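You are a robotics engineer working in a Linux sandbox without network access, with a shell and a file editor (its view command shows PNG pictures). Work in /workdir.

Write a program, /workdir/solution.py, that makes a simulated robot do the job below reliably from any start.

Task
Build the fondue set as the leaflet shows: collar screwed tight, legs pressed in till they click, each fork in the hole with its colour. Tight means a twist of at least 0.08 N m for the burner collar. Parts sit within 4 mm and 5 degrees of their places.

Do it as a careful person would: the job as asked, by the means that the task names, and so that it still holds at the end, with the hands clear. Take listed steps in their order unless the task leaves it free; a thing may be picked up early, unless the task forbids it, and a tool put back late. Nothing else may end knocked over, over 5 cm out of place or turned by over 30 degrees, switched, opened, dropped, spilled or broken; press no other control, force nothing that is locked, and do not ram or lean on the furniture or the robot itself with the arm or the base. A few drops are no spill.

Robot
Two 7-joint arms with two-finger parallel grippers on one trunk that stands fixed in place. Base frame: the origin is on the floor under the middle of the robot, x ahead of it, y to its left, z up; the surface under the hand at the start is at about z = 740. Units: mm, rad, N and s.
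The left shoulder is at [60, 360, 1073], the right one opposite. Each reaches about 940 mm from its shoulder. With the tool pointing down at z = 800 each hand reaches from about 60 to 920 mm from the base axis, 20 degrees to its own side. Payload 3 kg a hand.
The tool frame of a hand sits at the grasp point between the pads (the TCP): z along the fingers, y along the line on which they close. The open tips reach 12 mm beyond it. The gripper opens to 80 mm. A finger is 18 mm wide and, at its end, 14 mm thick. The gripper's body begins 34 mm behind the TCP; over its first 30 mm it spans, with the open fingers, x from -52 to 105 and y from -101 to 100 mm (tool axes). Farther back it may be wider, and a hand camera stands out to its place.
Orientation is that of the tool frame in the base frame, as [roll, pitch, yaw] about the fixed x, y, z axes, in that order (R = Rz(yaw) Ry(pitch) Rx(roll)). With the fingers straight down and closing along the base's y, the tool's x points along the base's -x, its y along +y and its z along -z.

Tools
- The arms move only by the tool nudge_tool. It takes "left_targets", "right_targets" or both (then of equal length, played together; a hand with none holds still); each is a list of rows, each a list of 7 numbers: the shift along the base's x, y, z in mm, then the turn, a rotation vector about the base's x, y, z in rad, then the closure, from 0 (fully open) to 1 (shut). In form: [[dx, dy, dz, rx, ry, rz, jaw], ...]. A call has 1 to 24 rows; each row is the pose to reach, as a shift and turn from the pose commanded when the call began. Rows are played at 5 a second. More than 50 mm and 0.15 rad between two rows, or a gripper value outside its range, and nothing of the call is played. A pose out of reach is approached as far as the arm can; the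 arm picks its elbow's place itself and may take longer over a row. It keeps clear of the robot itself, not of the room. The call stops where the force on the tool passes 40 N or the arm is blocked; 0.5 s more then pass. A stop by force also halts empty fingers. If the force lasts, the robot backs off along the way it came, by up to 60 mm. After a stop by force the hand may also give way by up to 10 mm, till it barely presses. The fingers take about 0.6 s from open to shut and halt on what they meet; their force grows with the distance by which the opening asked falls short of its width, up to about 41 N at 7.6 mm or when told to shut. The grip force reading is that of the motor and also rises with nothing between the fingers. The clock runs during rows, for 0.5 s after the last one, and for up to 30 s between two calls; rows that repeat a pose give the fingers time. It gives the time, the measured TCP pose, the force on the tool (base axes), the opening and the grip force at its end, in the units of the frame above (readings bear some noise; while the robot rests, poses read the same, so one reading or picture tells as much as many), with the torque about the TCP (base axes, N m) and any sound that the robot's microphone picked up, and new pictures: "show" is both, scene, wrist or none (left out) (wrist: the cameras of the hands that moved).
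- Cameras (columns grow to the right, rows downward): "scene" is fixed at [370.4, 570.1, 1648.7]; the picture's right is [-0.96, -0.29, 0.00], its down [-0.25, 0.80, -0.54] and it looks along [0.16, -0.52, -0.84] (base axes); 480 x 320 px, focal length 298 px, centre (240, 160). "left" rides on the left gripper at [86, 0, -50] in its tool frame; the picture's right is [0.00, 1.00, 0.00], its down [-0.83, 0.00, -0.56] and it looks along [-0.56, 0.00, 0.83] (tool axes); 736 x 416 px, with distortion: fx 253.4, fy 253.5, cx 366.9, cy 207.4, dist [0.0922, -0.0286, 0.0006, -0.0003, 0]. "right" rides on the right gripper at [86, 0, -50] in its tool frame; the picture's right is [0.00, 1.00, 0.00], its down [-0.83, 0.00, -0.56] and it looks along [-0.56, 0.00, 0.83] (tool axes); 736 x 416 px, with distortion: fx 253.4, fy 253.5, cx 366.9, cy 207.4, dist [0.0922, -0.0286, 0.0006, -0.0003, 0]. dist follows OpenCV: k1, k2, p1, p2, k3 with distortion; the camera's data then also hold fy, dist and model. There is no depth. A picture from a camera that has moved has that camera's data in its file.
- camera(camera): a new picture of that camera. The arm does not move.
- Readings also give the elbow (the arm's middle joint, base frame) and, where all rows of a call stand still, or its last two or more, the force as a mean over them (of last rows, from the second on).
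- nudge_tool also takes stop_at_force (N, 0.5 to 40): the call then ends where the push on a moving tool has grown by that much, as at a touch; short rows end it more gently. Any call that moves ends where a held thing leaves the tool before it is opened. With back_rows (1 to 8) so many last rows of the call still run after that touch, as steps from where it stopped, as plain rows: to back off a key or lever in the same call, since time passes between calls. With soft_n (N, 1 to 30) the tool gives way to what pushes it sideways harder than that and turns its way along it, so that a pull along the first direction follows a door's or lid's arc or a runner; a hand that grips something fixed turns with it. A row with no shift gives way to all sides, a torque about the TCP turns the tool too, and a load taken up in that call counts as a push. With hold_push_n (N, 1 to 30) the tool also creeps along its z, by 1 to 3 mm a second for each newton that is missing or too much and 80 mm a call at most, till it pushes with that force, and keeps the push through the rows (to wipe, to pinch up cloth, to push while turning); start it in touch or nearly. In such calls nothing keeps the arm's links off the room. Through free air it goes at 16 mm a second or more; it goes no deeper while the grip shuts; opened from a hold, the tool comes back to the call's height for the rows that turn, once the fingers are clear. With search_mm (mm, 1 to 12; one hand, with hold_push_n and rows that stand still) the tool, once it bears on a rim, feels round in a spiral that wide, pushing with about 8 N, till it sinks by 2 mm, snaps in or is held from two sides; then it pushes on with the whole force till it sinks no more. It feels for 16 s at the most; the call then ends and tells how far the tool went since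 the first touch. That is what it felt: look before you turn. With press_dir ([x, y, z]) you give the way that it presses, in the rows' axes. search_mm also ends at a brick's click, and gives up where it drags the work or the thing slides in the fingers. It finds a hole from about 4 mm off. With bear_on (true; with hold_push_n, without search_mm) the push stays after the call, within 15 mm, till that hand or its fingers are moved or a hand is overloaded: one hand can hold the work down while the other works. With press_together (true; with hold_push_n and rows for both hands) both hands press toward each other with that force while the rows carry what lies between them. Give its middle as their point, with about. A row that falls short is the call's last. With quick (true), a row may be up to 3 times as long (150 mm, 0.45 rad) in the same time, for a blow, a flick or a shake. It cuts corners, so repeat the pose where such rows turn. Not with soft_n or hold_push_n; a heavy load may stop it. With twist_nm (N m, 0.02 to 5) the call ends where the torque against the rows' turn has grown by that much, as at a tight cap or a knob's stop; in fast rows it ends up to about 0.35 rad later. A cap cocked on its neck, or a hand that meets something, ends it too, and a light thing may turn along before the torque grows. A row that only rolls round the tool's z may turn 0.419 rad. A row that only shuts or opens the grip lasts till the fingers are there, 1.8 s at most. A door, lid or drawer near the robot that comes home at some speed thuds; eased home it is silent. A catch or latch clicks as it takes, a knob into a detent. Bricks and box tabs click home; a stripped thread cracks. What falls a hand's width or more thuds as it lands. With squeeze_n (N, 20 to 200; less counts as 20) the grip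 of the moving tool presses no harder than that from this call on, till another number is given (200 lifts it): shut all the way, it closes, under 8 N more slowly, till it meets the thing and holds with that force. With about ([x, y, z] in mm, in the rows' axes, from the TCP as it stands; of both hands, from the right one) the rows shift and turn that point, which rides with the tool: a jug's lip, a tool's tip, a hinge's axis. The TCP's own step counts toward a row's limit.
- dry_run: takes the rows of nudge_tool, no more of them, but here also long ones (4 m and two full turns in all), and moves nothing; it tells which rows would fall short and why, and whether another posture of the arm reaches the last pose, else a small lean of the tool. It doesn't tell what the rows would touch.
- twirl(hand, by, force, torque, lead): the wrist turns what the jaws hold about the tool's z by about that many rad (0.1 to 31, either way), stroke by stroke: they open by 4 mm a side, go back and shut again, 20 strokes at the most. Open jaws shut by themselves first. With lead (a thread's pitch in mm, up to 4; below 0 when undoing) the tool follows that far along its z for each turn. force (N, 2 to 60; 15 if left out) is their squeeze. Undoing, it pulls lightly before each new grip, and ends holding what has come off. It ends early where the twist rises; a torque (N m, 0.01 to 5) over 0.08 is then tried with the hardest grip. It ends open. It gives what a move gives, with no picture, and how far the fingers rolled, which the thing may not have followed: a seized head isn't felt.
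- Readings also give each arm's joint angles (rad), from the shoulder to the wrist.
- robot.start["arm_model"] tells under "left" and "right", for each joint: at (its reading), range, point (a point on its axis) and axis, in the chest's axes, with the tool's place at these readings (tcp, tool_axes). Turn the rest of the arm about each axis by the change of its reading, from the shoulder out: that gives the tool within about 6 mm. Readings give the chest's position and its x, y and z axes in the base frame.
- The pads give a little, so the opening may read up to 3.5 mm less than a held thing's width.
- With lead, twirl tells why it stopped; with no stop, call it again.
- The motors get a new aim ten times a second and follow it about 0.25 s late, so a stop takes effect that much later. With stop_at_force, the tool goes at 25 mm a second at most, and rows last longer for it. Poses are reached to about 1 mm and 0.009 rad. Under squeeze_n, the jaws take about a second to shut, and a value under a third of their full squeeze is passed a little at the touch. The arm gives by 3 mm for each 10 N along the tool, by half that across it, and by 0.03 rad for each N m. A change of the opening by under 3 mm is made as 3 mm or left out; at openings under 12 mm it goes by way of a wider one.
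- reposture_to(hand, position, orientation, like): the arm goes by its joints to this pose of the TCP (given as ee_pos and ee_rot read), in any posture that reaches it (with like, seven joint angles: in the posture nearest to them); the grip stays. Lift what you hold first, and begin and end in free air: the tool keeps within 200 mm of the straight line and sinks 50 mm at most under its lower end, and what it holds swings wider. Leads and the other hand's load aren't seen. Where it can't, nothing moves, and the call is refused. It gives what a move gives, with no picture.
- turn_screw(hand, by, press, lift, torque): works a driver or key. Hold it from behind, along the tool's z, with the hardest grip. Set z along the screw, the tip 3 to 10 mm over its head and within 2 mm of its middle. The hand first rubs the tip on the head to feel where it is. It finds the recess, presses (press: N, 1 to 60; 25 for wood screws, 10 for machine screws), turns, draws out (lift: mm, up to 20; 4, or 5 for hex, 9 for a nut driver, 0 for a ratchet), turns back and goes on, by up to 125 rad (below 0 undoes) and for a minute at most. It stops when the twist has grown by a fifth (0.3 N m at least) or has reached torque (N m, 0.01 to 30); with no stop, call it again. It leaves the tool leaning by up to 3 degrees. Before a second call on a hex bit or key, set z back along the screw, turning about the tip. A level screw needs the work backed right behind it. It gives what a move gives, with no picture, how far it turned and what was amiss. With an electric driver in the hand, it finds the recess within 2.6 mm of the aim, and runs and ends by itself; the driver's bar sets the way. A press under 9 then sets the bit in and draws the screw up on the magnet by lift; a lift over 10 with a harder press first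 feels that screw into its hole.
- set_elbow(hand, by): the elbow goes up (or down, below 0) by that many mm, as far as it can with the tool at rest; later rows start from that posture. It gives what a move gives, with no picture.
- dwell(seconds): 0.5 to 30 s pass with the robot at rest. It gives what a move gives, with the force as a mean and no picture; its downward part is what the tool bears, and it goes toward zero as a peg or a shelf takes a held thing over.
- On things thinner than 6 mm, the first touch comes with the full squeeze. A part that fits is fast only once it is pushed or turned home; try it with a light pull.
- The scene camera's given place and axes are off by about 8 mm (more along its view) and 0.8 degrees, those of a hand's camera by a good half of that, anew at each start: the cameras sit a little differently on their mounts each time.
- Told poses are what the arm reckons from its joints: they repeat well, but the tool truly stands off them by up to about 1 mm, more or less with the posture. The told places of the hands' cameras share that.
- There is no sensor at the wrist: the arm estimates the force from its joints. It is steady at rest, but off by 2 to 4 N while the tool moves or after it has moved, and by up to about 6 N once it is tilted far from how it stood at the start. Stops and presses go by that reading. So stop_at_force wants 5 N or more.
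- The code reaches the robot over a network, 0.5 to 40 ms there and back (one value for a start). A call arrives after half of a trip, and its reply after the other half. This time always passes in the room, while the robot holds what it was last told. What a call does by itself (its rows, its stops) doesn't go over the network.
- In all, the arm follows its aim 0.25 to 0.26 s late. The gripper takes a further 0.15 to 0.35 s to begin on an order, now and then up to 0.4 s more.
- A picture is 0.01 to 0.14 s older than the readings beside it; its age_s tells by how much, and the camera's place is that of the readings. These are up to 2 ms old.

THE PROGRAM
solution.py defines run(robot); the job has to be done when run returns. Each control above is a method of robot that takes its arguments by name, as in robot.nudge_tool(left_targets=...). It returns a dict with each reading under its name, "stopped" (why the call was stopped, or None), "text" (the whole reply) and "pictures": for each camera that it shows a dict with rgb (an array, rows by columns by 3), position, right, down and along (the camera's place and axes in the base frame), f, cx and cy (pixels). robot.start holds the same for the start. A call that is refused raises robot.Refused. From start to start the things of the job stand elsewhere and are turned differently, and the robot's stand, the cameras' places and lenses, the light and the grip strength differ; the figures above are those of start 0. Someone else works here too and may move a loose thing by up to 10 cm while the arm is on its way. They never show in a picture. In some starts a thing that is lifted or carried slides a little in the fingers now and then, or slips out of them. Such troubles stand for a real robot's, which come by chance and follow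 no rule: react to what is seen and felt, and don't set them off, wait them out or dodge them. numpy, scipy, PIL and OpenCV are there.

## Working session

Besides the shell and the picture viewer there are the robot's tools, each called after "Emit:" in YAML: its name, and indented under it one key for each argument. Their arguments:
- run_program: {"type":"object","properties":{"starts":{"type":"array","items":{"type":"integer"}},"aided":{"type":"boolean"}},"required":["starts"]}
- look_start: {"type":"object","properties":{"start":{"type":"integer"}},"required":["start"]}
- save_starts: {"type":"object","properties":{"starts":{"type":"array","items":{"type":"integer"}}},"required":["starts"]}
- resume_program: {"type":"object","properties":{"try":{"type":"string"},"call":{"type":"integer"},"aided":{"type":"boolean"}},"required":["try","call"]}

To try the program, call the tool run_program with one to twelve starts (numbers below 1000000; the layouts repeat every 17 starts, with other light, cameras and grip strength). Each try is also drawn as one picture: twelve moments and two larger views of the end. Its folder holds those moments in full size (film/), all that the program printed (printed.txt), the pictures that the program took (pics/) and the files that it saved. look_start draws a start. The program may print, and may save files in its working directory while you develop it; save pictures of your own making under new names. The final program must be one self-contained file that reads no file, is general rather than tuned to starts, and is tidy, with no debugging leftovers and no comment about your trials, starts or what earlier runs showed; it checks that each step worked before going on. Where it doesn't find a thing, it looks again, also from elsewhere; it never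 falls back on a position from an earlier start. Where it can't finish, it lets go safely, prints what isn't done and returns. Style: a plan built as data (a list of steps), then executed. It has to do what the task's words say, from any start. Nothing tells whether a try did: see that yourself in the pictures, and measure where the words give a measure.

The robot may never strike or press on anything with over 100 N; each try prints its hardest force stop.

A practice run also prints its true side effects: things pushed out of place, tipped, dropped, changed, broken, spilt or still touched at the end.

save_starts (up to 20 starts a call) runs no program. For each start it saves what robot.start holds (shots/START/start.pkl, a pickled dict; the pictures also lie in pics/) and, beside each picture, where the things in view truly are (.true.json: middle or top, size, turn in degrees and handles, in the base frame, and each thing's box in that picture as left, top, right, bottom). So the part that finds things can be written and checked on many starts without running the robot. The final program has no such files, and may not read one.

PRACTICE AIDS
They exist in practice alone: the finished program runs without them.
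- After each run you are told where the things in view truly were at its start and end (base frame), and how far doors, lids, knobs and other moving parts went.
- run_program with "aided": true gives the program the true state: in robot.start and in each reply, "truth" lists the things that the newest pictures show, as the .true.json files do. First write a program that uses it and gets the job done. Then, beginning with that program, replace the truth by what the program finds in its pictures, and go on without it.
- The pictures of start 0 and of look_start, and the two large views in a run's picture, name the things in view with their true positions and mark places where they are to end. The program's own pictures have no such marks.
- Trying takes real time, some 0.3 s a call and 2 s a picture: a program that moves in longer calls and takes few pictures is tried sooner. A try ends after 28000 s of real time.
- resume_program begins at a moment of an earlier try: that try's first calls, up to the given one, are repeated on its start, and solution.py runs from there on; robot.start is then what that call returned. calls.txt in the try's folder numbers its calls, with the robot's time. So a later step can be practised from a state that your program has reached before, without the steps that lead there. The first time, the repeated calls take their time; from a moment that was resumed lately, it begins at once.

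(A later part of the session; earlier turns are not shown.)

```bash
cd /workdir && cat src/20_vision.py src/30_arm.py
```

```text
# -------------------------------------------------------------------------------------------- vision

# Each colour is a box in (brightness, redness, yellowness), all relative to the table's white.
COLOURS = {
    "black": ((0.0, -0.12, -0.15), (0.42, 0.16, 0.22)),
    "dim": ((0.0, -0.12, -0.15), (0.6, 0.16, 0.22)),
    "light": ((0.4, -1, -1), (9, 1, 1)),
    "table": ((0.55, -0.04, -0.04), (9, 0.04, 0.05)),
    "white": ((0.7, -0.04, -0.04), (9, 0.05, 0.08)),
    "beige": ((0.25, -0.03, 0.025), (1.1, 0.06, 0.16)),
    "wood": ((0.35, 0.06, 0.1), (1.3, 0.2, 0.28)),
    "red": ((0.15, 0.27, 0.0), (1.2, 1, 0.36)),
    "yellow": ((0.4, -0.02, 0.22), (1.3, 0.15, 0.6)),
    "green": ((0.15, -1, 0.0), (1.2, -0.06, 0.4)),
    "blue": ((0.15, -1, -1), (1.2, 0.0, -0.1)),
    "purple": ((0.15, 0.07, -1), (1.2, 0.3, -0.04)),
}
COLOUR_BLUR = np.array([0.12, 0.025, 0.025], np.float32)


def resemblance(shades, colour):
    low, high = np.array(COLOURS[colour], np.float32)
    outside = np.maximum(np.maximum(low - shades, shades - high), 0) / COLOUR_BLUR
    return np.exp(-(outside ** 2).sum(-1))


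class View:
    """A picture of a hand camera, with the pose of that hand."""

    def __init__(self, picture, tool, mount, hand, robot_skin):
        self.tool, self.mount, self.hand, self.robot_skin = tool, mount, hand, robot_skin
        self.focal = np.array([picture["f"], picture.get("fy", picture["f"])], np.float32)
        self.centre = np.array([picture["cx"], picture["cy"]], np.float32)
        self.lens = [float(k) for k in picture.get("dist", np.zeros(5))]
        self.image = cv2.GaussianBlur(np.asarray(picture["rgb"], np.float32), (0, 0), 0.7)
        self.size = np.array(self.image.shape[1::-1])
        self.veil = None

    @property
    def camera(self):
        return self.tool @ self.mount

    @cached_property
    def shades(self):
        bright = self.image.mean(-1)
        tint = np.ptp(self.image, axis=-1) / (bright + 1)
        pale = (bright >= np.percentile(bright, 40)) & (bright > 50)
        pale &= tint <= np.percentile(tint[pale], 25)
        red, green, blue = np.moveaxis(self.image / np.median(self.image[pale], 0), -1, 0)
        total = red + green + blue
        return np.stack([total / 3, (red - green) / (total + 0.1), ((red + green) / 2 - blue) / (total + 0.1)], -1)

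    @cached_property
    def slopes(self):
        """Per pixel: the edge's direction as a doubled angle, scaled by how clear it is, and the slope of brightness."""
        dx, dy = (cv2.Sobel(self.image, cv2.CV_32F, *order) for order in ((1, 0), (0, 1)))
        xx, yy, xy = (cv2.GaussianBlur((a * b).sum(-1), (0, 0), 0.9) for a, b in ((dx, dx), (dy, dy), (dx, dy)))
        power = xx + yy + max(8 * np.median(xx + yy), 1500)
        return np.stack([(xx - yy) / power, 2 * xy / power, dx.sum(-1), dy.sum(-1)], -1)

    def project(self, points):
        """Pixels and depths of points, and which of them lie in the picture."""
        camera = self.camera.astype(points.dtype)
        x, y, depth = np.moveaxis((points - spot(camera)) @ camera[:3, :3], -1, 0)
        x, y = np.clip(np.stack([x, y]) / np.maximum(depth, 1), -2, 2)
        k1, k2, p1, p2, k3 = self.lens
        r2 = x * x + y * y
        gain = 1 + r2 * (k1 + r2 * (k2 + r2 * k3))
        u = (x * gain + 2 * p1 * x * y + p2 * (r2 + 2 * x * x)) * self.focal[0] + self.centre[0]
        v = (y * gain + 2 * p2 * x * y + p1 * (r2 + 2 * y * y)) * self.focal[1] + self.centre[1]
        inside = (depth > 12) & (r2 < 3) & (u > 1) & (v > 1) & (u < self.size[0] - 2) & (v < self.size[1] - 2)
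        return np.stack([u, v], -1), depth, inside

    def sample(self, layer, pixels):
        u, v = (np.clip(pixels[..., k] + 0.5, 0, self.size[k] - 1).astype(np.int32) for k in (0, 1))
        return layer[v, u]

    def hide_behind(self, clutter):
        """From now on, ignore what the robot and these surface points hide."""
        pixels, depth, inside = self.project(np.r_[self.robot_skin, clutter].astype(np.float32))
        self.veil = np.full(self.image.shape[:2], 1e4, np.float32)
        bands = (12, 45, 70, 110, 180, 300, 2000)
        for near, far in zip(bands, bands[1:]):
            chosen = inside & (depth >= near) & (depth < far)
            layer = np.full_like(self.veil, 1e4)
            np.minimum.at(layer, tuple(np.rint(pixels[chosen, ::-1]).astype(int).T), depth[chosen])
            width = int(2.5 * self.focal[0] / max(near, 30)) * 2 + 1
            self.veil = np.minimum(self.veil, cv2.erode(layer, np.ones((width, width), np.uint8)))

    def sight(self, points):
        pixels, depth, inside = self.project(points)
        return pixels, inside & (depth < self.sample(self.veil, pixels) + 10)

    def trace(self, edges, poses):
        """Where edge points lie at these poses: in space, in the picture, their normals there, and if they show."""
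        points, tangents = apply(poses, edges[:, :3]), rotate(poses, edges[:, 3:6])
        to_eye = spot(self.camera).astype(points.dtype) - points
        across, limb = np.cross(tangents, to_eye), edges[:, 9:10]
        ratio = np.minimum(limb / (length(across)[..., None] + 1e-3), 1)
        across = unit(across)
        points = points + limb * (across * np.sqrt(1 - ratio ** 2) + np.cross(across, tangents) * ratio)
        pixels, seen = self.sight(points)
        along = unit(self.project(points + tangents)[0] - pixels)
        seen &= ((rotate(poses, edges[:, 6:9]) * to_eye).sum(-1) >= 0) & (ratio[..., 0] < 0.8)
        return points, pixels, np.stack([-along[..., 1], along[..., 0]], -1), seen

    def edge_support(self, edges, poses):
        """For each pose: how clearly the picture bears the visible edges out (0 to 1), and the share that is visible."""
        _, pixels, normals, seen = self.trace(edges, poses.astype(np.float32))
        cos2, sin2, dx, dy = np.moveaxis(self.sample(self.slopes, pixels), -1, 0)
        nx, ny = np.moveaxis(normals, -1, 0)
        support = np.maximum(cos2 * (nx * nx - ny * ny) + 2 * sin2 * nx * ny, 0) * (edges[:, 10] * (nx * dx + ny * dy) >= 0)
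        return (support * seen).sum(-1) / (seen.sum(-1) + 0.05 * len(edges)), seen.mean(-1)

    def colour_at(self, colour, points):
        """How well the colour at points agrees (0 to 1); what cannot be seen counts as fair."""
        pixels, seen = self.sight(points)
        return np.where(seen, resemblance(self.sample(self.shades, pixels), colour), 0.6)

    def find_edges(self, pixels, normals, tones, window):
        """Offsets along the normals to the edges that are really there, and how far each can be trusted."""
        steps = np.arange(-np.ceil(window) - 1.5, np.ceil(window) + 1.6, 0.5)
        probe = pixels[:, None] + steps[:, None] * normals[:, None]
        along = normals[:, None, ::-1] * (1, -1)
        profile = sum(cv2.remap(self.image, (probe + k * along).astype(np.float32), None, cv2.INTER_CUBIC) for k in (-1, 0, 1)) / 3
        rise = profile[:, 2:] - profile[:, :-2]
        strength = length(rise) * (tones[:, None] * rise.sum(-1) >= 0)
        before, here, after, steps = strength[:, :-2], strength[:, 1:-1], strength[:, 2:], steps[2:-2]
        peaks = np.where((here >= before) & (here > after), here, 0)
        best = np.arange(len(pixels)), np.argmax(np.sqrt(peaks) * np.exp(-0.5 * (steps / window) ** 2), 1)
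        fine = 0.25 * (before - after)[best] / np.minimum((before - 2 * here + after)[best], -1e-6)
        return steps[best[1]] + np.clip(fine, -0.5, 0.5), np.clip((peaks[best] - 2) / 10, 0, 1)


def twist(amounts):
    return shift(*np.moveaxis(amounts[..., :3], -1, 0)) @ turn(amounts[..., 3:])


@dataclass
class Guess:
    """A part's supposed pose, and how far it may be off along and about the axes of a frame."""
    kind: Kind
    pose: np.ndarray
    slack: tuple
    frame: np.ndarray = None
    change: np.ndarray = field(default_factory=lambda: np.zeros(6))

    def __post_init__(self):
        self.slack = np.array(self.slack, float)
        if self.frame is None:
            self.frame = shift(*apply(self.pose, [self.kind.middle])[0])

    def changed_by(self, change):
        return self.frame @ twist(change) @ inverse(self.frame) @ self.pose

    @property
    def best(self):
        return self.changed_by(self.change)


def resting(mm, rad):
    return mm, mm, 0.3, 0.003, 0.003, rad


def home_in(views, guess, rounds=4, count=400):
    """Tries poses all over the guess's slack, then ever closer around the best one."""
    noise = np.random.default_rng(0).standard_normal((rounds, count, 6))
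    noise[:, 0] = 0
    edges = guess.kind.edges[::1 + len(guess.kind.edges) // 160]
    for k in range(rounds):
        changes = guess.change + noise[k] * guess.slack * 0.45 ** k
        poses = guess.changed_by(changes)
        supports, shares = np.stack([view.edge_support(edges, poses) for view in views], 1)
        merit = (supports * shares).sum(0) / (shares.sum(0) + 0.05) - 0.004 * ((changes / guess.slack) ** 2).sum(1)
        guess.change = changes[np.argmax(merit)]


def adjust(views, guesses, mount_slack=(0.4, 0.4, 0.4, 0.001, 0.001, 0.001), windows=(2.5, 1.8, 1.3, 1.0)):
    """Least squares on the edges, for the guesses and the cameras' mounts together. Returns the fitted mounts."""
    mounts = {view.hand: view.mount for view in views}
    hands = list(mounts)
    state = np.array([guess.change for guess in guesses] + [np.zeros(6)] * len(hands))
    stiffness = np.concatenate([guess.slack for guess in guesses] + [mount_slack] * len(hands)) ** -2.0

    def effect(slopes, points, frame_):
        return np.c_[slopes @ frame_[:3, :3], np.cross(points - spot(frame_), slopes) @ frame_[:3, :3]]

    for window in np.repeat(windows, 2):
        normal, pull = np.diag(stiffness), -stiffness * state.ravel()
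        for view, (index, guess) in product(views, enumerate(guesses)):
            *traced, seen = view.trace(guess.kind.edges, guess.best)
            points, pixels, normals = (column[seen] for column in traced)
            if not seen.any():
                continue
            offsets, trust = view.find_edges(pixels, normals, guess.kind.edges[seen, 10], window)
            weights = trust / (1 + (offsets / (0.35 * window)) ** 2)
            slopes = ((view.project(points[:, None] + 0.1 * np.eye(3))[0] - pixels[:, None]) * normals[:, None]).sum(-1) / 0.1
            rows = np.zeros((len(points),) + state.shape)
            rows[:, index] = effect(slopes, points, guess.frame @ shift(*guess.change[:3]))
            rows[:, len(guesses) + hands.index(view.hand)] = -effect(slopes, points, view.camera)
            rows = rows.reshape(len(points), -1)
            normal += (rows.T * weights) @ rows
            pull += rows.T @ (weights * offsets)
        state = state + np.linalg.solve(normal, pull).reshape(state.shape)
        for guess, change in zip(guesses, state):
            guess.change = change
        for view in views:
            view.mount = mounts[view.hand] @ twist(state[len(guesses) + hands.index(view.hand)])
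    fitted = {view.hand: view.mount for view in views}
    for view in views:
        view.mount = mounts[view.hand]
    return fitted


def likeness(views, kind, poses, enough=0.55):
    """How well the views agree with the part at each pose (0 to 1); near and full views count most.

    It is marked down unless one view shows at least the share enough of its edges.
    """
    total = weight = seen = 0
    for view in views:
        support, share = view.edge_support(kind.edges, poses)
        colours = [view.colour_at(colour, apply(poses, points)).mean(-1) for colour, points in kind.swatches]
        worth = (share * 300 / length(spot(view.camera) - apply(poses, [kind.middle])[..., 0, :])) ** 2
        total = total + worth * support * (0.2 + 0.4 * np.mean(colours, 0) + 0.4 * np.min(colours, 0))
        weight, seen = weight + worth, np.maximum(seen, share)
    return total / (weight + 1e-9) * np.minimum(1, seen / enough)


def best_apart(kind, poses, merits, count):
    """Indices of the best poses, leaving out those that lie where a better one does."""
    corners = apply(poses, kind.middle + np.outer((-0.5, 0.5), Z if kind.folds == 0 else X) * kind.radius * (kind.folds < 2))
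    left, chosen = np.argsort(-merits), []
    while len(left) and len(chosen) < count:
        chosen.append(left[0])
        left = left[length(corners[left] - corners[left[0]]).max(-1) > 15]
    return chosen


def sweep(view, kind, rest, low, high, count):
    """The likeliest poses of a part that lies like rest within a rectangle, judged from one view."""
    marks = [(colour, point) for colour, points in kind.swatches for point in apply(rest, points)]
    anchor = spot(rest) if kind.hub else marks[0][1]
    gap = 2.5 if kind.hub else max(2.5, kind.radius / 60)
    grid = np.stack(np.meshgrid(*(np.arange(a, b, gap) for a, b in zip(low, high)), anchor[2]), -1).reshape(-1, 3)
    grid = grid[length(grid - spot(view.camera)) < 520].astype(np.float32)
    if kind.hub:
        hub, grid = np.concatenate(kind.outlines[:kind.hub], dtype=np.float32), grid[view.project(grid)[2]]
        for samples, keep in ((10, 3000), (100, 100)):
            support, share = view.edge_support(hub[::1 + len(hub) // samples], shift(*(grid - anchor).T) @ rest)
            grid = grid[np.argsort(-support * np.minimum(share, 0.6))[:keep]]
    else:
        grid = grid[view.colour_at(marks[0][0], grid) > 0.65]
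    swing = kind.swing / kind.folds if kind.folds else np.pi * (lean(rest) > 0.1)
    arm = length(apply(rest, kind.edges[:, :3])[:, :2] - anchor[:2]).max()
    turns = turn(Z, np.linspace(-swing, swing, int(swing * arm / gap) + 1, endpoint=False))
    places, yaws = np.divmod(np.arange(len(grid) * len(turns)), len(turns))
    flaws = np.zeros(len(places))
    for colour, point in marks:
        flaws += 1 - view.colour_at(colour, grid[places] + np.float32(rotate(turns, [point - anchor])[:, 0])[yaws])
        keep = flaws <= max(0.8, np.median(flaws)) if len(flaws) > 15000 else slice(None)
        places, yaws, flaws = places[keep], yaws[keep], flaws[keep]
    poses = shift(*grid[places].T) @ (turns @ shift(*-anchor) @ rest)[yaws]
    on_table = ((spot(poses)[:, :2] > low) & (spot(poses)[:, :2] < high)).all(1)
    poses, colours = poses[on_table], np.maximum(1 - 1.5 * flaws[on_table] / len(marks), 0)
    if not len(poses):
        return []
    for samples, keep in ((20, 600), (160, 200)):
        support, share = view.edge_support(kind.edges[::1 + len(kind.edges) // samples], poses)
        merits = support * np.minimum(share / 0.4, 1) * colours
        order = np.argsort(-merits)[:keep]
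        poses, colours, merits = poses[order], colours[order], merits[order]
    return [poses[k] for k in best_apart(kind, poses, merits, count)]


def search(views, kind, rest, low, high, count):
    """Up to count (likeness, pose) pairs for a part within a rectangle, the best first."""
    poses = np.array([pose for view in views for pose in sweep(view, kind, rest, low, high, count + 1)])
    found = []
    for k in best_apart(kind, poses, likeness(views, kind, poses), count + 3) if len(poses) else ():
        guess = Guess(kind, poses[k], resting(3, 3 / kind.radius))
        near = [view for view in views if view.edge_support(kind.edges, poses[k])[1] > 0.15]
        if near:
            home_in(near, guess, 2, 150)
            adjust(near, [guess], windows=(2, 1.2))
            found.append(guess.best)
    if not found:
        return []
    merits = likeness(views, kind, np.array(found))
    return [(merits[k], found[k]) for k in best_apart(kind, np.array(found), merits, count)]


def table_outline(views, height):
    """The low and high corner of the table's top, from where its colour shows."""
    xs, ys = np.arange(100.0, 1300, 5), np.arange(-1100.0, 1100, 5)
    grid = np.stack(np.meshgrid(xs, ys, height, indexing="ij"), -1)[:, :, 0]
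    votes = np.zeros(grid.shape[:2])
    for view in views:
        pixels, seen = view.sight(grid)
        pale = resemblance(view.sample(view.shades, pixels), "table")
        votes += seen * (pale - 0.4) / length(grid - spot(view.camera)) ** 3
    top = cv2.morphologyEx((votes > 0).astype(np.uint8), cv2.MORPH_OPEN, np.ones((7, 7), np.uint8))
    _, labels, stats, _ = cv2.connectedComponentsWithStats(top)
    top = labels == 1 + np.argmax(stats[1:, cv2.CC_STAT_AREA])
    columns = top[:, top.any(0)]
    front, back = np.percentile(columns.argmax(0), 25), np.percentile(len(xs) - 1 - columns[::-1].argmax(0), 40)
    return np.array([xs[int(front)], ys[top.any(0)][0]]), np.array([xs[int(back)], ys[top.any(0)][-1]])


def calibrate(views, board_poses):
    """Fits the board and the cameras' mounts to all views, from each first guess. Returns (likeness, board, mounts)."""
    results, nominal = [], [view.mount for view in views]
    for pose in board_poses:
        guess = Guess(BOARD, pose, (20, 20, 10, 0.001, 0.001, 0.1))
        mounts = adjust(views, [guess], (8, 8, 15, 0.02, 0.02, 0.02), (14, 12, 10, 8, 6, 4, 3, 2, 1.5, 1))
        for view in views:
            view.mount = mounts[view.hand]
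        results.append((likeness(views, BOARD, guess.best), guess.best, mounts))
        for view, mount in zip(views, nominal):
            view.mount = mount
    return max(results, key=lambda result: result[0])


# ---------------------------------------------------------------------------------------------- arms

FULL_OPENING = 80.0
TRUNK_FRONT = 200.0
FINGER = np.concatenate([box_skin((-9, 0, -6), (9, 14, 12), 3.6), box_skin((-10, 2, -34), (10, 14, -10), 5)])
FINGER[:, 1] *= 1 + (12 - FINGER[:, 2]) / 58
PALM = np.concatenate([
    box_skin((-21, -101, -107), (21, 101, -34), 7), box_skin((-22, -95, -140), (22, 95, -107), 12),
    box_skin((-52, -16, -80), (-21, 16, -36), 6), box_skin((73, -15, -78), (107, 15, -48), 6),
    np.concatenate([box_skin((x, -5, -112 + x / 2), (x + 10, 5, -96 + x / 2)) for x in range(21, 72, 10)])])
LINK_RADII = np.array([48, 50, 55, 55, 62, 70, 70, 65, 65, 65, 65, 65], float)
BALL = unit(box_skin((-1, -1, -1), (1, 1, 1), 0.25))


def hand_skin(opening):
    finger = FINGER + (0, opening / 2, 0)
    return np.r_[finger, finger * (1, -1, 1), PALM]


class Arm:
    """One arm: its readings, its kinematics and the calls that move it."""

    def __init__(self, robot, name, readings):
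        self.robot, self.name, self.readings = robot, name, readings
        model = robot.start["arm_model"][name]
        chest = shift(*robot.start["chest position"])
        chest[:3, :3] = np.transpose(robot.start["chest axes"])
        self.points, self.axes = apply(chest, model["point"]), unit(rotate(chest, model["axis"]))
        self.zero, (self.low, self.high) = np.array(model["at"], float), np.transpose(model["range"])
        self.tool_at_zero = chest @ shift(*model["tcp"])
        self.tool_at_zero[:3, :3] = Rotation.from_matrix(chest[:3, :3] @ np.transpose(model["tool_axes"])).as_matrix()
        self.shoulder = self.points[0]
        self.side = np.sign(self.shoulder[1])
        picture = robot.start["pictures"][name]
        camera = shift(*picture["position"])
        camera[:3, :3] = Rotation.from_matrix(np.transpose([picture[key] for key in ("right", "down", "along")])).as_matrix()
        self.mount = inverse(self.pose) @ camera
        self.jaw = 0.0
        self.held = self.grip = None        # the thing in the hand, and the tool's pose in that thing's frame
        self.least_opening = 0.0            # below this the fingers have lost it

    def reading(self, key):
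        return np.array(self.readings[f"{self.name}_{key}"], float)

    @property
    def pose(self):
        pose = shift(*self.reading("ee_pos"))
        pose[:3, :3] = Rotation.from_euler("xyz", self.reading("ee_rot")).as_matrix()
        return pose

    @property
    def joints(self):
        return self.reading("joint angles")

    @property
    def opening(self):
        return float(self.reading("opening"))

    def chain(self, joints):
        """For a stack of postures: a point on each joint's axis, the axes, and the tool's pose."""
        motion, points, axes = np.eye(4), [], []
        for point, axis, angles in zip(self.points, self.axes, (joints - self.zero).T):
            motion = motion @ shift(*point) @ turn(axis, angles) @ shift(*-point)
            points.append(apply(motion, [point])[:, 0])
            axes.append(rotate(motion, [axis])[:, 0])
        return np.stack(points, 1), np.stack(axes, 1), motion @ self.tool_at_zero

    def links(self, joints):
        """Centres of the balls (LINK_RADII) that stand for the arm behind the gripper."""
        points, _, tool = self.chain(joints)
        wrist, elbow = points[:, 5], points[:, 3]
        balls = [spot(tool) - back * tool[:, :3, 2] for back in (155, 190, 225)]
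        balls += [(balls[1] + wrist) / 2] + [wrist + share * (elbow - wrist) for share in (0, 0.2, 0.4, 0.6, 0.8, 1)]
        return np.stack(balls + [elbow + share * (self.shoulder - elbow) for share in (0.3, 0.6)], 1)

    def skin(self):
        balls = self.links(self.joints[None])[0, :, None] + LINK_RADII[:, None, None] * BALL
        return np.r_[apply(self.pose, hand_skin(self.opening)), balls.reshape(-1, 3)]

    def track(self, poses, joints, rounds=10):
        """Postures near the given ones for a stack of tool poses, and their leeway to the joints' limits (< 0: out of reach)."""
        low, high = np.maximum(self.low, [-9, -9, -9, 0.5, -9, -9, -9]), self.high
        for k in range(rounds):
            points, axes, tool = self.chain(joints)
            miss = np.c_[(spot(poses) - spot(tool)) / 300, turn_between(tool, poses)][..., None]
            jacobian = np.concatenate([np.cross(axes, spot(tool)[:, None] - points) / 300, axes], -1).swapaxes(1, 2)
            ease = 0.5 * (np.exp((low - joints) / 0.3) - np.exp((joints - high) / 0.3)) - joints * (0, 0, 0.25, 0, 0.02, 0, 0)
            ease = (np.clip(ease, -0.3, 0.3) * (k < rounds - 4))[..., None]
            gram = jacobian @ jacobian.swapaxes(1, 2) + 1e-3 * np.eye(6)
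            step = (ease + jacobian.swapaxes(1, 2) @ np.linalg.solve(gram, miss - jacobian @ ease))[..., 0]
            joints = np.clip(joints + step / np.maximum(1, length(step) / 0.6)[:, None], low - 0.3, high + 0.3)
        return joints, np.where(length(miss[..., 0]) < 0.01, np.minimum(joints - low, high - joints).min(1), -1)

    def solve(self, poses):
        """The easiest posture for each of a stack of tool poses, and its leeway."""
        away = spot(poses) - 150 * poses[:, :3, 2] - self.shoulder
        best, leeway = np.zeros((len(poses), 7)), np.full(len(poses), -2.0)
        for roll in (0.0, 1.5, -1.5):
            todo = np.flatnonzero((leeway < 0.3) & (length(away) < 825) & ((roll == 0) | (poses[:, 2, 2] > -0.9)))
            if not len(todo):
                continue
            joints = np.tile([0.0, 0.2, 0.0, 1.9, roll, 0.9, (self.low[6] + self.high[6]) / 2], (len(todo), 1))
            joints[:, 0] = np.arctan2(away[todo, 1], away[todo, 0]) * self.axes[0, 2]
            joints[:, 6] += heading(inverse(self.chain(joints)[2]) @ poses[todo]) * np.sign(self.axes[6] @ self.tool_at_zero[:3, 2])
            joints, found = self.track(poses[todo], joints, 20)
            better = found > leeway[todo] + 0.1
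            best[todo[better]], leeway[todo[better]] = joints[better], found[better]
        return best, leeway

    def rows(self, poses, jaw=None):
        start = self.pose
        closure = np.full(len(poses), self.jaw if jaw is None else jaw)
        return np.c_[spot(poses) - spot(start), turn_between(start, poses), closure].tolist()

    def call(self, control, **arguments):
        reply = getattr(self.robot, control)(**arguments)
        self.readings.update(reply)
        if self.held:
            self.held.pose = self.pose @ inverse(self.grip)
            if self.jaw == 1 and self.opening < self.least_opening:
                self.held = None
                raise Trouble("it slipped out of the fingers")
        return reply

    def play(self, poses, **options):
        """Moves through the poses, one row each; returns the reply of the last call made."""
        for some in np.array_split(poses, -(-len(poses) // 21)):
            reply = self.call("nudge_tool", **{f"{self.name}_targets": self.rows(some)}, **options)
            if reply["stopped"] or length(spot(self.pose) - spot(some[-1])) > 15:
                break
        return reply

    def follow(self, poses):
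        """Moves through free air and makes sure that the hand has arrived."""
        reply = self.play(np.r_[poses, poses[-1:]])
        if reply["stopped"]:
            raise Trouble(f"the {self.name} arm was stopped: {reply['stopped']}")
        if length(spot(self.pose) - spot(poses[-1])) > 6 or length(turn_between(self.pose, poses[-1])) > 0.05:
            raise Trouble(f"the {self.name} arm fell short")

    def move(self, goal, pace=25.0):
        self.follow(glide(self.pose, goal, pace))

    def feel(self, goal, force=8.0, pace=4.0):
        """Moves slowly toward the goal; tells whether something was met."""
        return bool(self.play(glide(self.pose, goal, pace, eased=False), stop_at_force=force)["stopped"])

    def stay(self, rows, **options):
        return self.call("nudge_tool", **{f"{self.name}_targets": [[0, 0, 0, 0, 0, 0, self.jaw]] * rows}, **options)

    def set_opening(self, opening, **options):
        self.jaw = float(np.clip(1 - opening / FULL_OPENING, 0, 1))
        return self.stay(3, **options)

    def take_posture(self, joints):
        """Brings the elbow back to where it was planned; the arm may decline."""
        with suppress(self.robot.Refused):
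            self.call("reposture_to", hand=self.name, position=self.reading("ee_pos").tolist(),
                      orientation=self.reading("ee_rot").tolist(), like=joints.tolist())


def paced(distance, angle, pace, eased=True):
    """Shares of a way, one for each row, such that no row is longer than pace."""
    count = int(np.ceil(max(distance / pace, angle / (0.003 * max(pace, 20)), 1e-3))) + 2 * eased
    middles = np.arange(count) + 0.5
    steps = np.minimum(1, np.minimum(middles, count - middles) / 2) if eased else np.ones(count)
    return np.cumsum(steps) / steps.sum()


def glide(start, goal, pace, eased=True):
    """Rows along the straight line between two poses."""
    offset, rotation = spot(goal) - spot(start), turn_between(start, goal)
    shares = paced(length(offset), length(rotation), pace, eased)
    return shift(*(spot(start) + shares[:, None] * offset).T) @ turn(rotation, shares) @ shift(*-spot(start)) @ start
```

```bash
cd /workdir && cat src/40_scene.py src/50_grips.py
```

```text
# --------------------------------------------------------------------------------------------- scene

@dataclass(eq=False)
class Thing:
    kind: Kind
    pose: np.ndarray
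    seat: np.ndarray = None         # once it is built in: its pose in the board's frame

    @property
    def cloud(self):
        return apply(self.pose, self.kind.skin)

    @property
    def centre(self):
        return apply(self.pose, [self.kind.middle])[0]


class Scene:
    """The robot, the table and what is known of the things on it."""

    def __init__(self, robot):
        readings = dict(robot.start)
        self.robot = robot
        self.arms = [Arm(robot, name, readings) for name in ("left", "right")]
        self.level = TABLE_LEVEL
        self.floor = TABLE_LEVEL + 130      # the hands stay above this until the things are known
        self.low, self.high = np.array([300.0, -800.0]), np.array([900.0, 700.0])
        self.things, self.board = [], None

    def partner(self, arm):
        return self.arms[arm is self.arms[0]]

    def built(self, *kinds):
        return [thing for thing in self.things if thing.seat is not None and (not kinds or thing.kind in kinds)]

    def loose(self, kind):
        return [thing for thing in self.things if thing.seat is None and thing.kind is kind]

    def others(self, *things):
        return [thing for thing in self.things if thing not in things]

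    def place_board(self, pose):
        for thing in self.built():
            thing.pose = pose @ thing.seat

    def look(self, arm):
        picture = self.robot.camera(camera=arm.name)["pictures"][arm.name]
        skin = np.concatenate([each.skin() for each in self.arms])
        return View(picture, arm.pose, arm.mount, arm.name, skin[length(skin - spot(arm.pose @ arm.mount)) > 45])

    def expose(self, views, *things):
        """Prepares views for a look at these things: all the others may hide them."""
        clutter = np.concatenate([np.zeros((0, 3))] + [thing.cloud for thing in self.others(*things)])
        for view in views:
            view.hide_behind(clutter)

    def fit(self, views, guess, *things):
        """Improves a guess about these things; returns its likeness, or None if too little of them shows."""
        self.expose(views, *things)
        if max(view.edge_support(guess.kind.edges, guess.pose)[1] for view in views) < 0.08:
            return None
        home_in(views, guess)
        adjust(views, [guess])
        return likeness(views, guess.kind, guess.best, enough=0.05)


class Room:
    """What one arm has to keep clear of."""

    def __init__(self, scene, arm, things, mind_partner=True):
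        self.scene, self.arm = scene, arm
        self.trees = [(cKDTree(np.concatenate([thing.cloud for thing in things])), 0)] if things else []
        if mind_partner:
            self.trees.append((cKDTree(scene.partner(arm).skin()), 45))

    def distances(self, points, far):
        """From each point to the table, the walls beside and behind it and the things, but far at the most."""
        x, y, z = np.moveaxis(points, -1, 0)
        gaps = np.minimum(np.minimum(z - self.scene.floor, far), np.minimum(y - self.scene.low[1], self.scene.high[0] - x))
        for tree, berth in self.trees:
            near = ((points > tree.mins - far - berth) & (points < tree.maxes + far + berth)).all(-1)
            gaps[near] = np.minimum(gaps[near], tree.query(points[near], distance_upper_bound=far + berth)[0] - berth)
        return gaps

    def gaps(self, poses, joints, skin, far):
        """The least clearance of the hand's skin and of the arm at each pose."""
        points = apply(poses, skin)
        hand = np.minimum(self.distances(points, far), points[..., 0] - TRUNK_FRONT).min(-1)
        links = self.distances(self.arm.links(joints), far + 75) - LINK_RADII - 5
        return np.minimum(hand, links.min(-1))


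# -------------------------------------------------------------------------------------------- travel

def raised(pose, height):
    return shift(z=height) @ pose


def moving_skin(arm):
    skin = hand_skin(arm.opening)[::2]
    return np.r_[skin, apply(inverse(arm.grip), arm.held.kind.skin)] if arm.held else skin


def crossing(arm, start, start_joints, end, end_joints, pace, straight):
    """Rows that turn the tool as the joints would, on a straight line or else on the joints' own arc."""
    offset = spot(end) - spot(start)
    swing = max(np.abs(end_joints - start_joints).max(), length(turn_between(start, end)))
    shares = np.r_[0, paced(1.3 * length(offset), 1.2 * swing, pace)][:, None]
    joints = start_joints + shares * (end_joints - start_joints)
    poses = arm.chain(joints)[2]
    errors = [np.r_[spot(want) - spot(got), turn_between(got, want)] for want, got in ((start, poses[0]), (end, poses[-1]))]
    errors = (1 - shares) * errors[0] + shares * errors[1]
    places = spot(start) + shares * offset if straight else spot(poses) + errors[:, :3]
    poses = turn(errors[:, 3:]) @ poses
    poses[:, :3, 3] = places
    return poses[1:], joints[1:]


def route(room, goal, posture):
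    """The lowest way up, across and down to a goal that keeps its distance: the three stretches and the posture before the last."""
    arm = room.arm
    start, skin = arm.pose, moving_skin(arm)
    margin, pace = (20, 28) if arm.held else (35, 44)
    ends, postures = np.array([start, goal]), np.array([arm.joints, posture])
    allowed = np.minimum(room.gaps(ends, postures, skin, margin), margin) - 2
    best, widest = None, 6
    for rise, (straight, pull) in product((0, 30, 65, 110, 170, 240), ((True, 0), (False, 0), (False, 0.15))):
        vias = ends.copy()
        vias[:, :2, 3] += pull * (arm.shoulder[:2] + (420, 0) - spot(ends)[:, :2])
        vias[:, 2, 3] = spot(ends)[:, 2].max() + rise
        tops, leeway = arm.track(vias, postures)
        if leeway.min() < 0.02:
            continue
        up, down = glide(start, vias[0], pace), glide(vias[1], goal, pace)
        across, joints = crossing(arm, vias[0], tops[0], vias[1], tops[1], pace, straight)
        joints, leeway = arm.track(across, joints)
        gap = room.gaps(across, joints, skin, margin).min() if leeway.min() >= 0.02 else 0
        if gap > widest and all(room.gaps(poses, np.linspace(a, b, len(poses)), skin, margin).min() >= min(least, 8) for poses, a, b, least
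                                in ((up, postures[0], tops[0], allowed[0]), (down, tops[1], posture, allowed[1]))):
            best, widest = (up, across, down, tops[1]), gap
            if gap >= margin - 1:
                break
    if best is None:
        raise Trouble(f"the {arm.name} arm finds no way")
    return best


def travel(scene, arm, goal, posture=None):
    """Takes the hand, with what it holds, to a pose in free air."""
    if posture is None:
        posture = arm.solve(goal[None])[0][0]
    room = Room(scene, arm, scene.others(arm.held))
    up, across, down, joints = route(room, goal, posture)
    arm.follow(np.r_[up, across])
    if np.abs(arm.joints - joints).max() > 0.3 and room.gaps(across[-1:], joints[None], moving_skin(arm), 30)[0] >= 30:
        arm.take_posture(joints)
    if length(spot(goal) - spot(across[-1])) > 1:
        arm.follow(down)


def park(scene, arm):
    home = shift(380, 480 * arm.side, scene.level + 340) @ DOWN
    if length(spot(arm.pose) - spot(home)) > 20:
        travel(scene, arm, home)


def from_eye(arm, eyes, azimuths, tilts):
    """Tool poses that put the camera at the eyes; at tilt 0 the fingers point down, below 0 the camera looks up more."""
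    return shift(*np.moveaxis(np.asarray(eyes, float), -1, 0)) @ turn(Z, azimuths) @ turn(Y, tilts) @ DOWN @ shift(*-spot(arm.mount))


def look_at(scene, arm, point, earlier=(), distances=(150, 210, 280, 360), elevation=0.6):
    """A view of a point from as near as the arm can get, if possible at right angles to the earlier views."""
    azimuth, slope, distance = (grid.ravel() for grid in np.meshgrid(np.arange(24) * np.pi / 12, (0.4, 0.6, 0.85, 1.15), distances))
    sights = np.c_[np.cos(slope) * np.cos(azimuth), np.cos(slope) * np.sin(azimuth), -np.sin(slope)]
    eyes = point - distance[:, None] * sights
    room = Room(scene, arm, scene.others(arm.held))
    rays = point - np.linspace(45, distance, 50).T[..., None] * sights[:, None]
    costs = distance / 200 + np.abs(slope - elevation) + 5.0 * (room.distances(rays, 9).min(-1) < 9)
    for view in earlier:
        costs += 2.5 * (unit(sights[:, :2]) @ unit((point - spot(view.camera))[:2])) ** 2
    index, swing, tilt = (grid.ravel() for grid in np.meshgrid(np.arange(len(eyes)), (0, 0.6, -0.6), (0.2, 0, -0.35, -0.7)))
    tools = from_eye(arm, eyes[index], azimuth[index] + swing, tilt)
    x, y, depth = (sights[index, None] @ (tools @ arm.mount)[:, :3, :3])[:, 0].T
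    costs = costs[index] + 0.4 * np.abs(swing) + 0.3 * np.abs(tilt) + 0.5 * np.abs(y / depth)
    framed = (np.abs(x) < 0.9 * depth) & (y > -0.5 * depth) & (y < 0.25 * depth) & (length(spot(tools) - arm.shoulder) < 950)
    order = np.flatnonzero(framed)[np.argsort(costs[framed])]
    for some in np.array_split(order, len(order) // 60 + 1):
        joints, leeway = arm.solve(tools[some])
        for tool, posture in zip(tools[some][leeway > 0.2], joints[leeway > 0.2]):
            if room.gaps(tool[None], posture[None], moving_skin(arm), 25)[0] >= 25:
                with suppress(Trouble):
                    travel(scene, arm, tool, posture)
                    return scene.look(arm)
    raise Trouble(f"the {arm.name} camera cannot get a view")


# -------------------------------------------------------------------------------------------- survey

LIKELY = 0.3        # the least likeness of a part that is looked for where it should be
SURE = 0.5          # the likeness at which a part that is searched for needs no second look
INVENTORY = [(POT, 1), (RING, 1), (RAIL, 1), (BOWL, 3), (LEAFLET, 1), (LEG_BLOCK, 1), *((kind, 1) for kind in FORKS.values()),
             (CUP, 1), (BURNER, 1), (COLLAR, 1), (SNUFFER, 1)]


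def nearest_arm(scene, point):
    arm = min(scene.arms, key=lambda each: length(point - each.shoulder))
    park(scene, scene.partner(arm))
    return arm


def sweep_table(scene, aside=0):
    """Views of the whole table."""
    views = []
    for arm, (inner, outer) in zip(scene.arms, ((90, 400), (-200, -540))):
        park(scene, scene.partner(arm))
        for x, y, tilt in ((430, inner, 0.25), (590, inner, 0.03), (590, outer, 0.03), (430, outer, 0.25)):
            travel(scene, arm, from_eye(arm, (x + abs(aside) / 2, y + aside, scene.level + 315), 0, tilt))
            views.append(scene.look(arm))
    scene.expose(views)
    return views


def calibrate_cameras(scene, rough):
    """Looks at the board from all sides with both cameras; tells whether the views agree on it."""
    views = []
    for arm in scene.arms[::-1]:
        park(scene, scene.partner(arm))
        target = spot(rough) + (-20, 40 * arm.side, 0)
        azimuth = np.arctan2(*(target - arm.shoulder)[1::-1])
        for swing, tilt, distance in ((0, -0.35, 280), (-1.2, 0, 250), (0, 0.3, 250), (1.2, 0, 250)):
            tool = from_eye(arm, target, azimuth + swing * arm.side, tilt)
            tool = shift(*-distance * (tool @ arm.mount)[:3, 2]) @ tool
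            tool = raised(tool, max(0, scene.floor + 35 - spot(tool)[2]))
            if arm.solve(tool[None])[1][0] > 0.1:
                travel(scene, arm, tool)
                views.append(scene.look(arm))
    scene.expose(views)
    merit, pose, mounts = calibrate(views, [rough, rough @ turn(Z, np.pi)])
    if merit > 0.45:
        for arm in scene.arms:
            arm.mount = mounts[arm.name]
        scene.board = Thing(BOARD, pose, np.eye(4))
        scene.things.append(scene.board)
        scene.level = spot(pose)[2] - BOARD_TOP
    return scene.board is not None


def find(scene, views, kind, count):
    """The poses of count parts of a kind; where the views leave doubt, it takes closer ones and adds them."""
    rest, low, high = shift(z=scene.level) @ kind.rests[0], scene.low + (5, 30), scene.high - 30
    for attempt in range(3):
        scene.expose(views)
        found = search(views, kind, rest, low, high, count + 1)
        merits = [merit for merit, _ in found] + [0] * (count + 1)
        if merits[count - 1] > max(SURE - 0.06 * attempt, merits[count] * (1.1 - 0.05 * attempt)):
            return [pose for _, pose in found[:count]]
        for merit, pose in found[count - 1:] if merits[count - 1] > LIKELY else ():
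            if merit > merits[count - 1] - 0.1:
                point = apply(pose, [kind.middle])[0]
                views.append(look_at(scene, nearest_arm(scene, point), point, views[-1:] * attempt, (250, 320, 400), 1.0))
        if merits[count - 1] <= LIKELY:
            views += sweep_table(scene, (70, -70, 35)[attempt])
    raise Trouble(f"the {kind.name} cannot be found")


def survey(scene):
    """Calibrates the cameras and finds everything on the table."""
    for aside in (0, 70, -70):
        views = sweep_table(scene, aside)
        low, high = table_outline(views, scene.level)
        if any(calibrate_cameras(scene, pose) for _, pose in search(views, BOARD, shift(z=scene.level + BOARD_TOP), low, high, 2)):
            break
    else:
        raise Trouble("the board cannot be found")
    for view in views:
        view.mount = next(arm.mount for arm in scene.arms if arm.name == view.hand)
    scene.low, scene.high = table_outline(views, scene.level)
    for kind, count in INVENTORY:
        for pose in find(scene, views, kind, count):
            scene.things.append(Thing(kind, pose))
            if kind is LEG_BLOCK:
                scene.things += [Thing(LEG, pose @ hole) for hole in BLOCK_HOLES]
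    racks = np.array([scene.loose(kind)[0].pose for kind in FORKS.values()]) @ inverse(FORK_IN_RACK)
    scene.things.append(Thing(FORK_RACK, shift(*np.median(spot(racks), 0)) @ turn(Z, np.median(heading(racks)))))
    scene.floor = scene.level


# --------------------------------------------------------------------------------------------- grips

@dataclass
class Grip:
    pose: np.ndarray                # the tool's pose in the part's frame
    width: float                    # of the part between the pads
    opening: float                  # of the fingers on the way in and out
    cost: float


def grips(places, tips, width, spare, yaws=(0,), tilts=(0, 0.3, -0.3), cost=0.0):
    """Grips at each of the places (poses on the part's foot), with the fingertips at the height tips."""
    return [Grip(place @ shift(z=tips + 12 * np.cos(tilt) + 9 * abs(np.sin(tilt))) @ turn(Z, yaw) @ turn(Y, tilt) @ DOWN,
                 width, width + spare, cost + 1.5 * abs(tilt)) for place, yaw, tilt in product(places, yaws, tilts)]


def rim(radius, *degrees):
    """Places on a circle, with their y along the radius."""
    return [turn(Z, np.radians(angle - 90)) @ shift(y=radius) for angle in degrees]


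def end_grips(height, tilts, width=12.3):
    """Grips near the top of a long part, from along it (tilt 0) to across it, so that it can be stood up."""
    return [Grip(shift(z=height) @ turn(Y, side * tilt) @ DOWN @ shift(z=-4), width, width + 7, 0.5 * tilt) for tilt in tilts for side in (1, -1)]


MIDDLE, BOTH_WAYS = [np.eye(4)], (0, np.pi)
GRIPS = {
    BURNER: grips(MIDDLE, 15, 53, 16, np.radians([0, 30, -30, 180, 150, -150])),
    CUP: grips(MIDDLE, 25, 44, 16),
    COLLAR: grips(MIDDLE, 11, 58, 16, tilts=(0,)) + grips(MIDDLE, 11, 58, 16, tilts=(0.3, -0.3), cost=20),
    SNUFFER: grips(MIDDLE, 12, 16, 16),
    LEG: grips(MIDDLE, 68, 12.4, 14, tilts=(0, 0.25, -0.25)),
    RING: grips(rim(60, 22.5, 67.5), 2, 32, 14, BOTH_WAYS, (0, 0.15, -0.15)),
    POT: grips(rim(70.5, 35, -35), 52, 3, 16, BOTH_WAYS) + grips(rim(70.5, 70, -70, 110, -110, 145, -145, 180), 52, 3, 16, BOTH_WAYS, cost=0.3),
    BOWL: grips(MIDDLE, 25, 56, 12, tilts=(0, 0.3, -0.3, 0.55, -0.55, 0.8, -0.8))
    + grips(rim(26.4, 90), 27, 3, 12, BOTH_WAYS, cost=0.4),
    RAIL: [grip for x in (0, -20, -40, -55, -70, -85, 40, 55, 70, 85)
           for grip in grips([shift(x)], 24, 44, 14, BOTH_WAYS, (0, 0.35, -0.35, 0.6, -0.6, 0.8, -0.8), abs(x) / 30)],
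    **{kind: end_grips(200, np.radians([100, 90, 80, 70, 60, 50])) + end_grips(150, np.radians([100, 90, 80, 70])) for kind in FORKS.values()},
}
GRIPS[RAIL] += [replace(grip, pose=grip.pose @ turn(X, side), cost=grip.cost + 1.5)
                for grip in GRIPS[RAIL] if grip.pose[2, 2] < -0.9 for side in (0.12, -0.12)]
GRIPS = {kind: [grip for grip in choice if cKDTree(kind.skin).query(apply(grip.pose, PALM))[0].min() > 4] for kind, choice in GRIPS.items()}
STANDOFF = 100.0


class Stance:
    """The ways in which an arm might hold a part at one pose: each grip with each turn that leaves the part the same.

    The costs come from the joints at first; the clearance is added only for the ways that get checked.
    """

    def __init__(self, room, kind, pose, choice):
        self.room, self.choice = room, choice
        count = kind.folds or 24
        self.poses = pose @ turn(Z, np.arange(count) * 2 * np.pi / count)
        self.tools = self.poses @ np.array([grip.pose for grip in choice])[:, None]
        self.costs, self.checked = np.full(self.tools.shape[:2], np.inf), set()
        self.postures = np.zeros(self.costs.shape + (2, 7))
        level = (self.tools[..., 2, 2] < 0.15) & (np.abs(self.tools[..., 2, 1]) < 0.13)
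        if level.any():
            arm, tools = room.arm, self.tools[level]
            joints, leeway = arm.solve(tools)
            above, leeway_above = arm.track(raised(tools, STANDOFF), joints)
            leeway = np.minimum(leeway, leeway_above + 0.02)
            costs = 5 * np.maximum(0.35 - leeway, 0) + 0.1 * np.abs(joints[:, 6] - (arm.low[6] + arm.high[6]) / 2) - 0.2 * joints[:, 3]
            self.costs[level], self.postures[level] = np.where(leeway > 0.06, costs + 0.6, np.inf), np.stack([joints, above], 1)

    def check(self, way):
        """Adds the clearance to the cost of a way; tells whether that was news."""
        if way in self.checked:
            return False
        self.checked.add(way)
        heights = np.array([3, 12, 35, 65, STANDOFF])
        low, high = self.postures[way]
        gaps = self.room.gaps(raised(self.tools[way], heights), low + np.outer(heights / STANDOFF, high - low),
                              hand_skin(self.choice[way[0]].opening - 7), 12)
        self.costs[way] += 0.2 * (12 - gaps[1:].min()) if gaps.min() >= 4 else np.inf
        return True


@dataclass
class Hold:
    """A way to hold a part at a pose."""
    arm: Arm
    grip: Grip
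    pose: np.ndarray
    posture: np.ndarray             # of the arm, STANDOFF above that
    cost: float


def cheapest(*stances):
    """The Hold at the first stance whose grip suits all the stances best, or None."""
    first = stances[0]
    while True:
        totals = sum(stance.costs.min(1) for stance in stances) + [grip.cost for grip in first.choice]
        best = np.argmin(totals)
        if np.isinf(totals[best]):
            return None
        ways = [(best, np.argmin(stance.costs[best])) for stance in stances]
        if not any([stance.check(way) for stance, way in zip(stances, ways)]):
            return Hold(first.room.arm, first.choice[best], first.poses[ways[0][1]], first.postures[ways[0]][1], totals[best])


def best_of(holds):
    return min(filter(None, holds), key=lambda hold: hold.cost, default=None)


def free_spots(scene, thing, wish):
    """Poses in which the thing could rest on a clear part of the table, the nearest to a wished place first."""
    kind = thing.kind
    rest = kind.rests[0] if kind not in (LEG, *FORKS.values()) else kind.rests[1]
    yaws = np.arange(1 if kind.folds != 1 and lean(rest) < 0.1 else 12) * np.pi / 6
    x, y, yaw = (grid.ravel() for grid in np.meshgrid(np.arange(scene.low[0] + 50, 820, 35), np.arange(-560, 600, 35), yaws))
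    poses = shift(x, y, scene.level) @ turn(Z, yaw) @ shift(*-apply(rest, [kind.middle])[0, :2]) @ rest
    outline = apply(poses, kind.skin[::1 + len(kind.skin) // 40])
    tree = cKDTree(np.concatenate([other.cloud[::3, :2] for other in scene.others(thing)]))
    gaps = np.minimum(tree.query(outline[..., :2], distance_upper_bound=50)[0], outline[..., 0] - scene.low[0]).min(-1).clip(0, 50)
    costs = length(np.c_[x, y] - wish[:2]) - 4 * gaps
    return poses[gaps > 22][np.argsort(costs[gaps > 22])]


def plan_carry(scene, thing, goal, later=None):
    """How to take a thing to its goal: (Hold, None), or (Hold, pose on the table) if it has to be set down first.

    With later, the other things as they will stand by then, only such a first move is meant for now.
    """
    def stances(rooms, pose):
        return [Stance(room, thing.kind, pose, GRIPS[thing.kind]) for room in rooms]

    now, then = ([Room(scene, arm, things, mind_partner=False) for arm in scene.arms]
                 for things in (scene.others(thing), later or scene.others(thing)))
    picks, puts = stances(now, thing.pose), stances(then, goal)
    direct = best_of(map(cheapest, stances(then, thing.pose) if later else picks, puts))
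    firsts, lasts = best_of(map(cheapest, picks)), best_of(map(cheapest, puts))
    if not firsts or not lasts:
        raise Trouble(f"no hand can {'put it in place' if firsts else 'take it'}")
    best, stop, worth = direct, None, direct.cost - 1.2 if direct else np.inf
    spots = free_spots(scene, thing, (thing.centre + spot(goal)) / 2 - (80, 0, 0))
    for tried, index in enumerate(index for index in (np.arange(90) ** 1.6).astype(int) if index < len(spots)):
        if worth < lasts.cost + 0.7 + 0.05 * tried:
            break
        stops = stances(then, spots[index])
        second = best_of(map(cheapest, stops, puts))
        if second and second.cost < worth:
            first = best_of(map(cheapest, picks, stances(now, spots[index]) if later else stops))
            if first and first.cost - firsts.cost < worth:
                best, stop, worth = first, spots[index], max(second.cost, first.cost - firsts.cost)
    if not best:
        raise Trouble("there is no way to carry it")
    return best, stop
```

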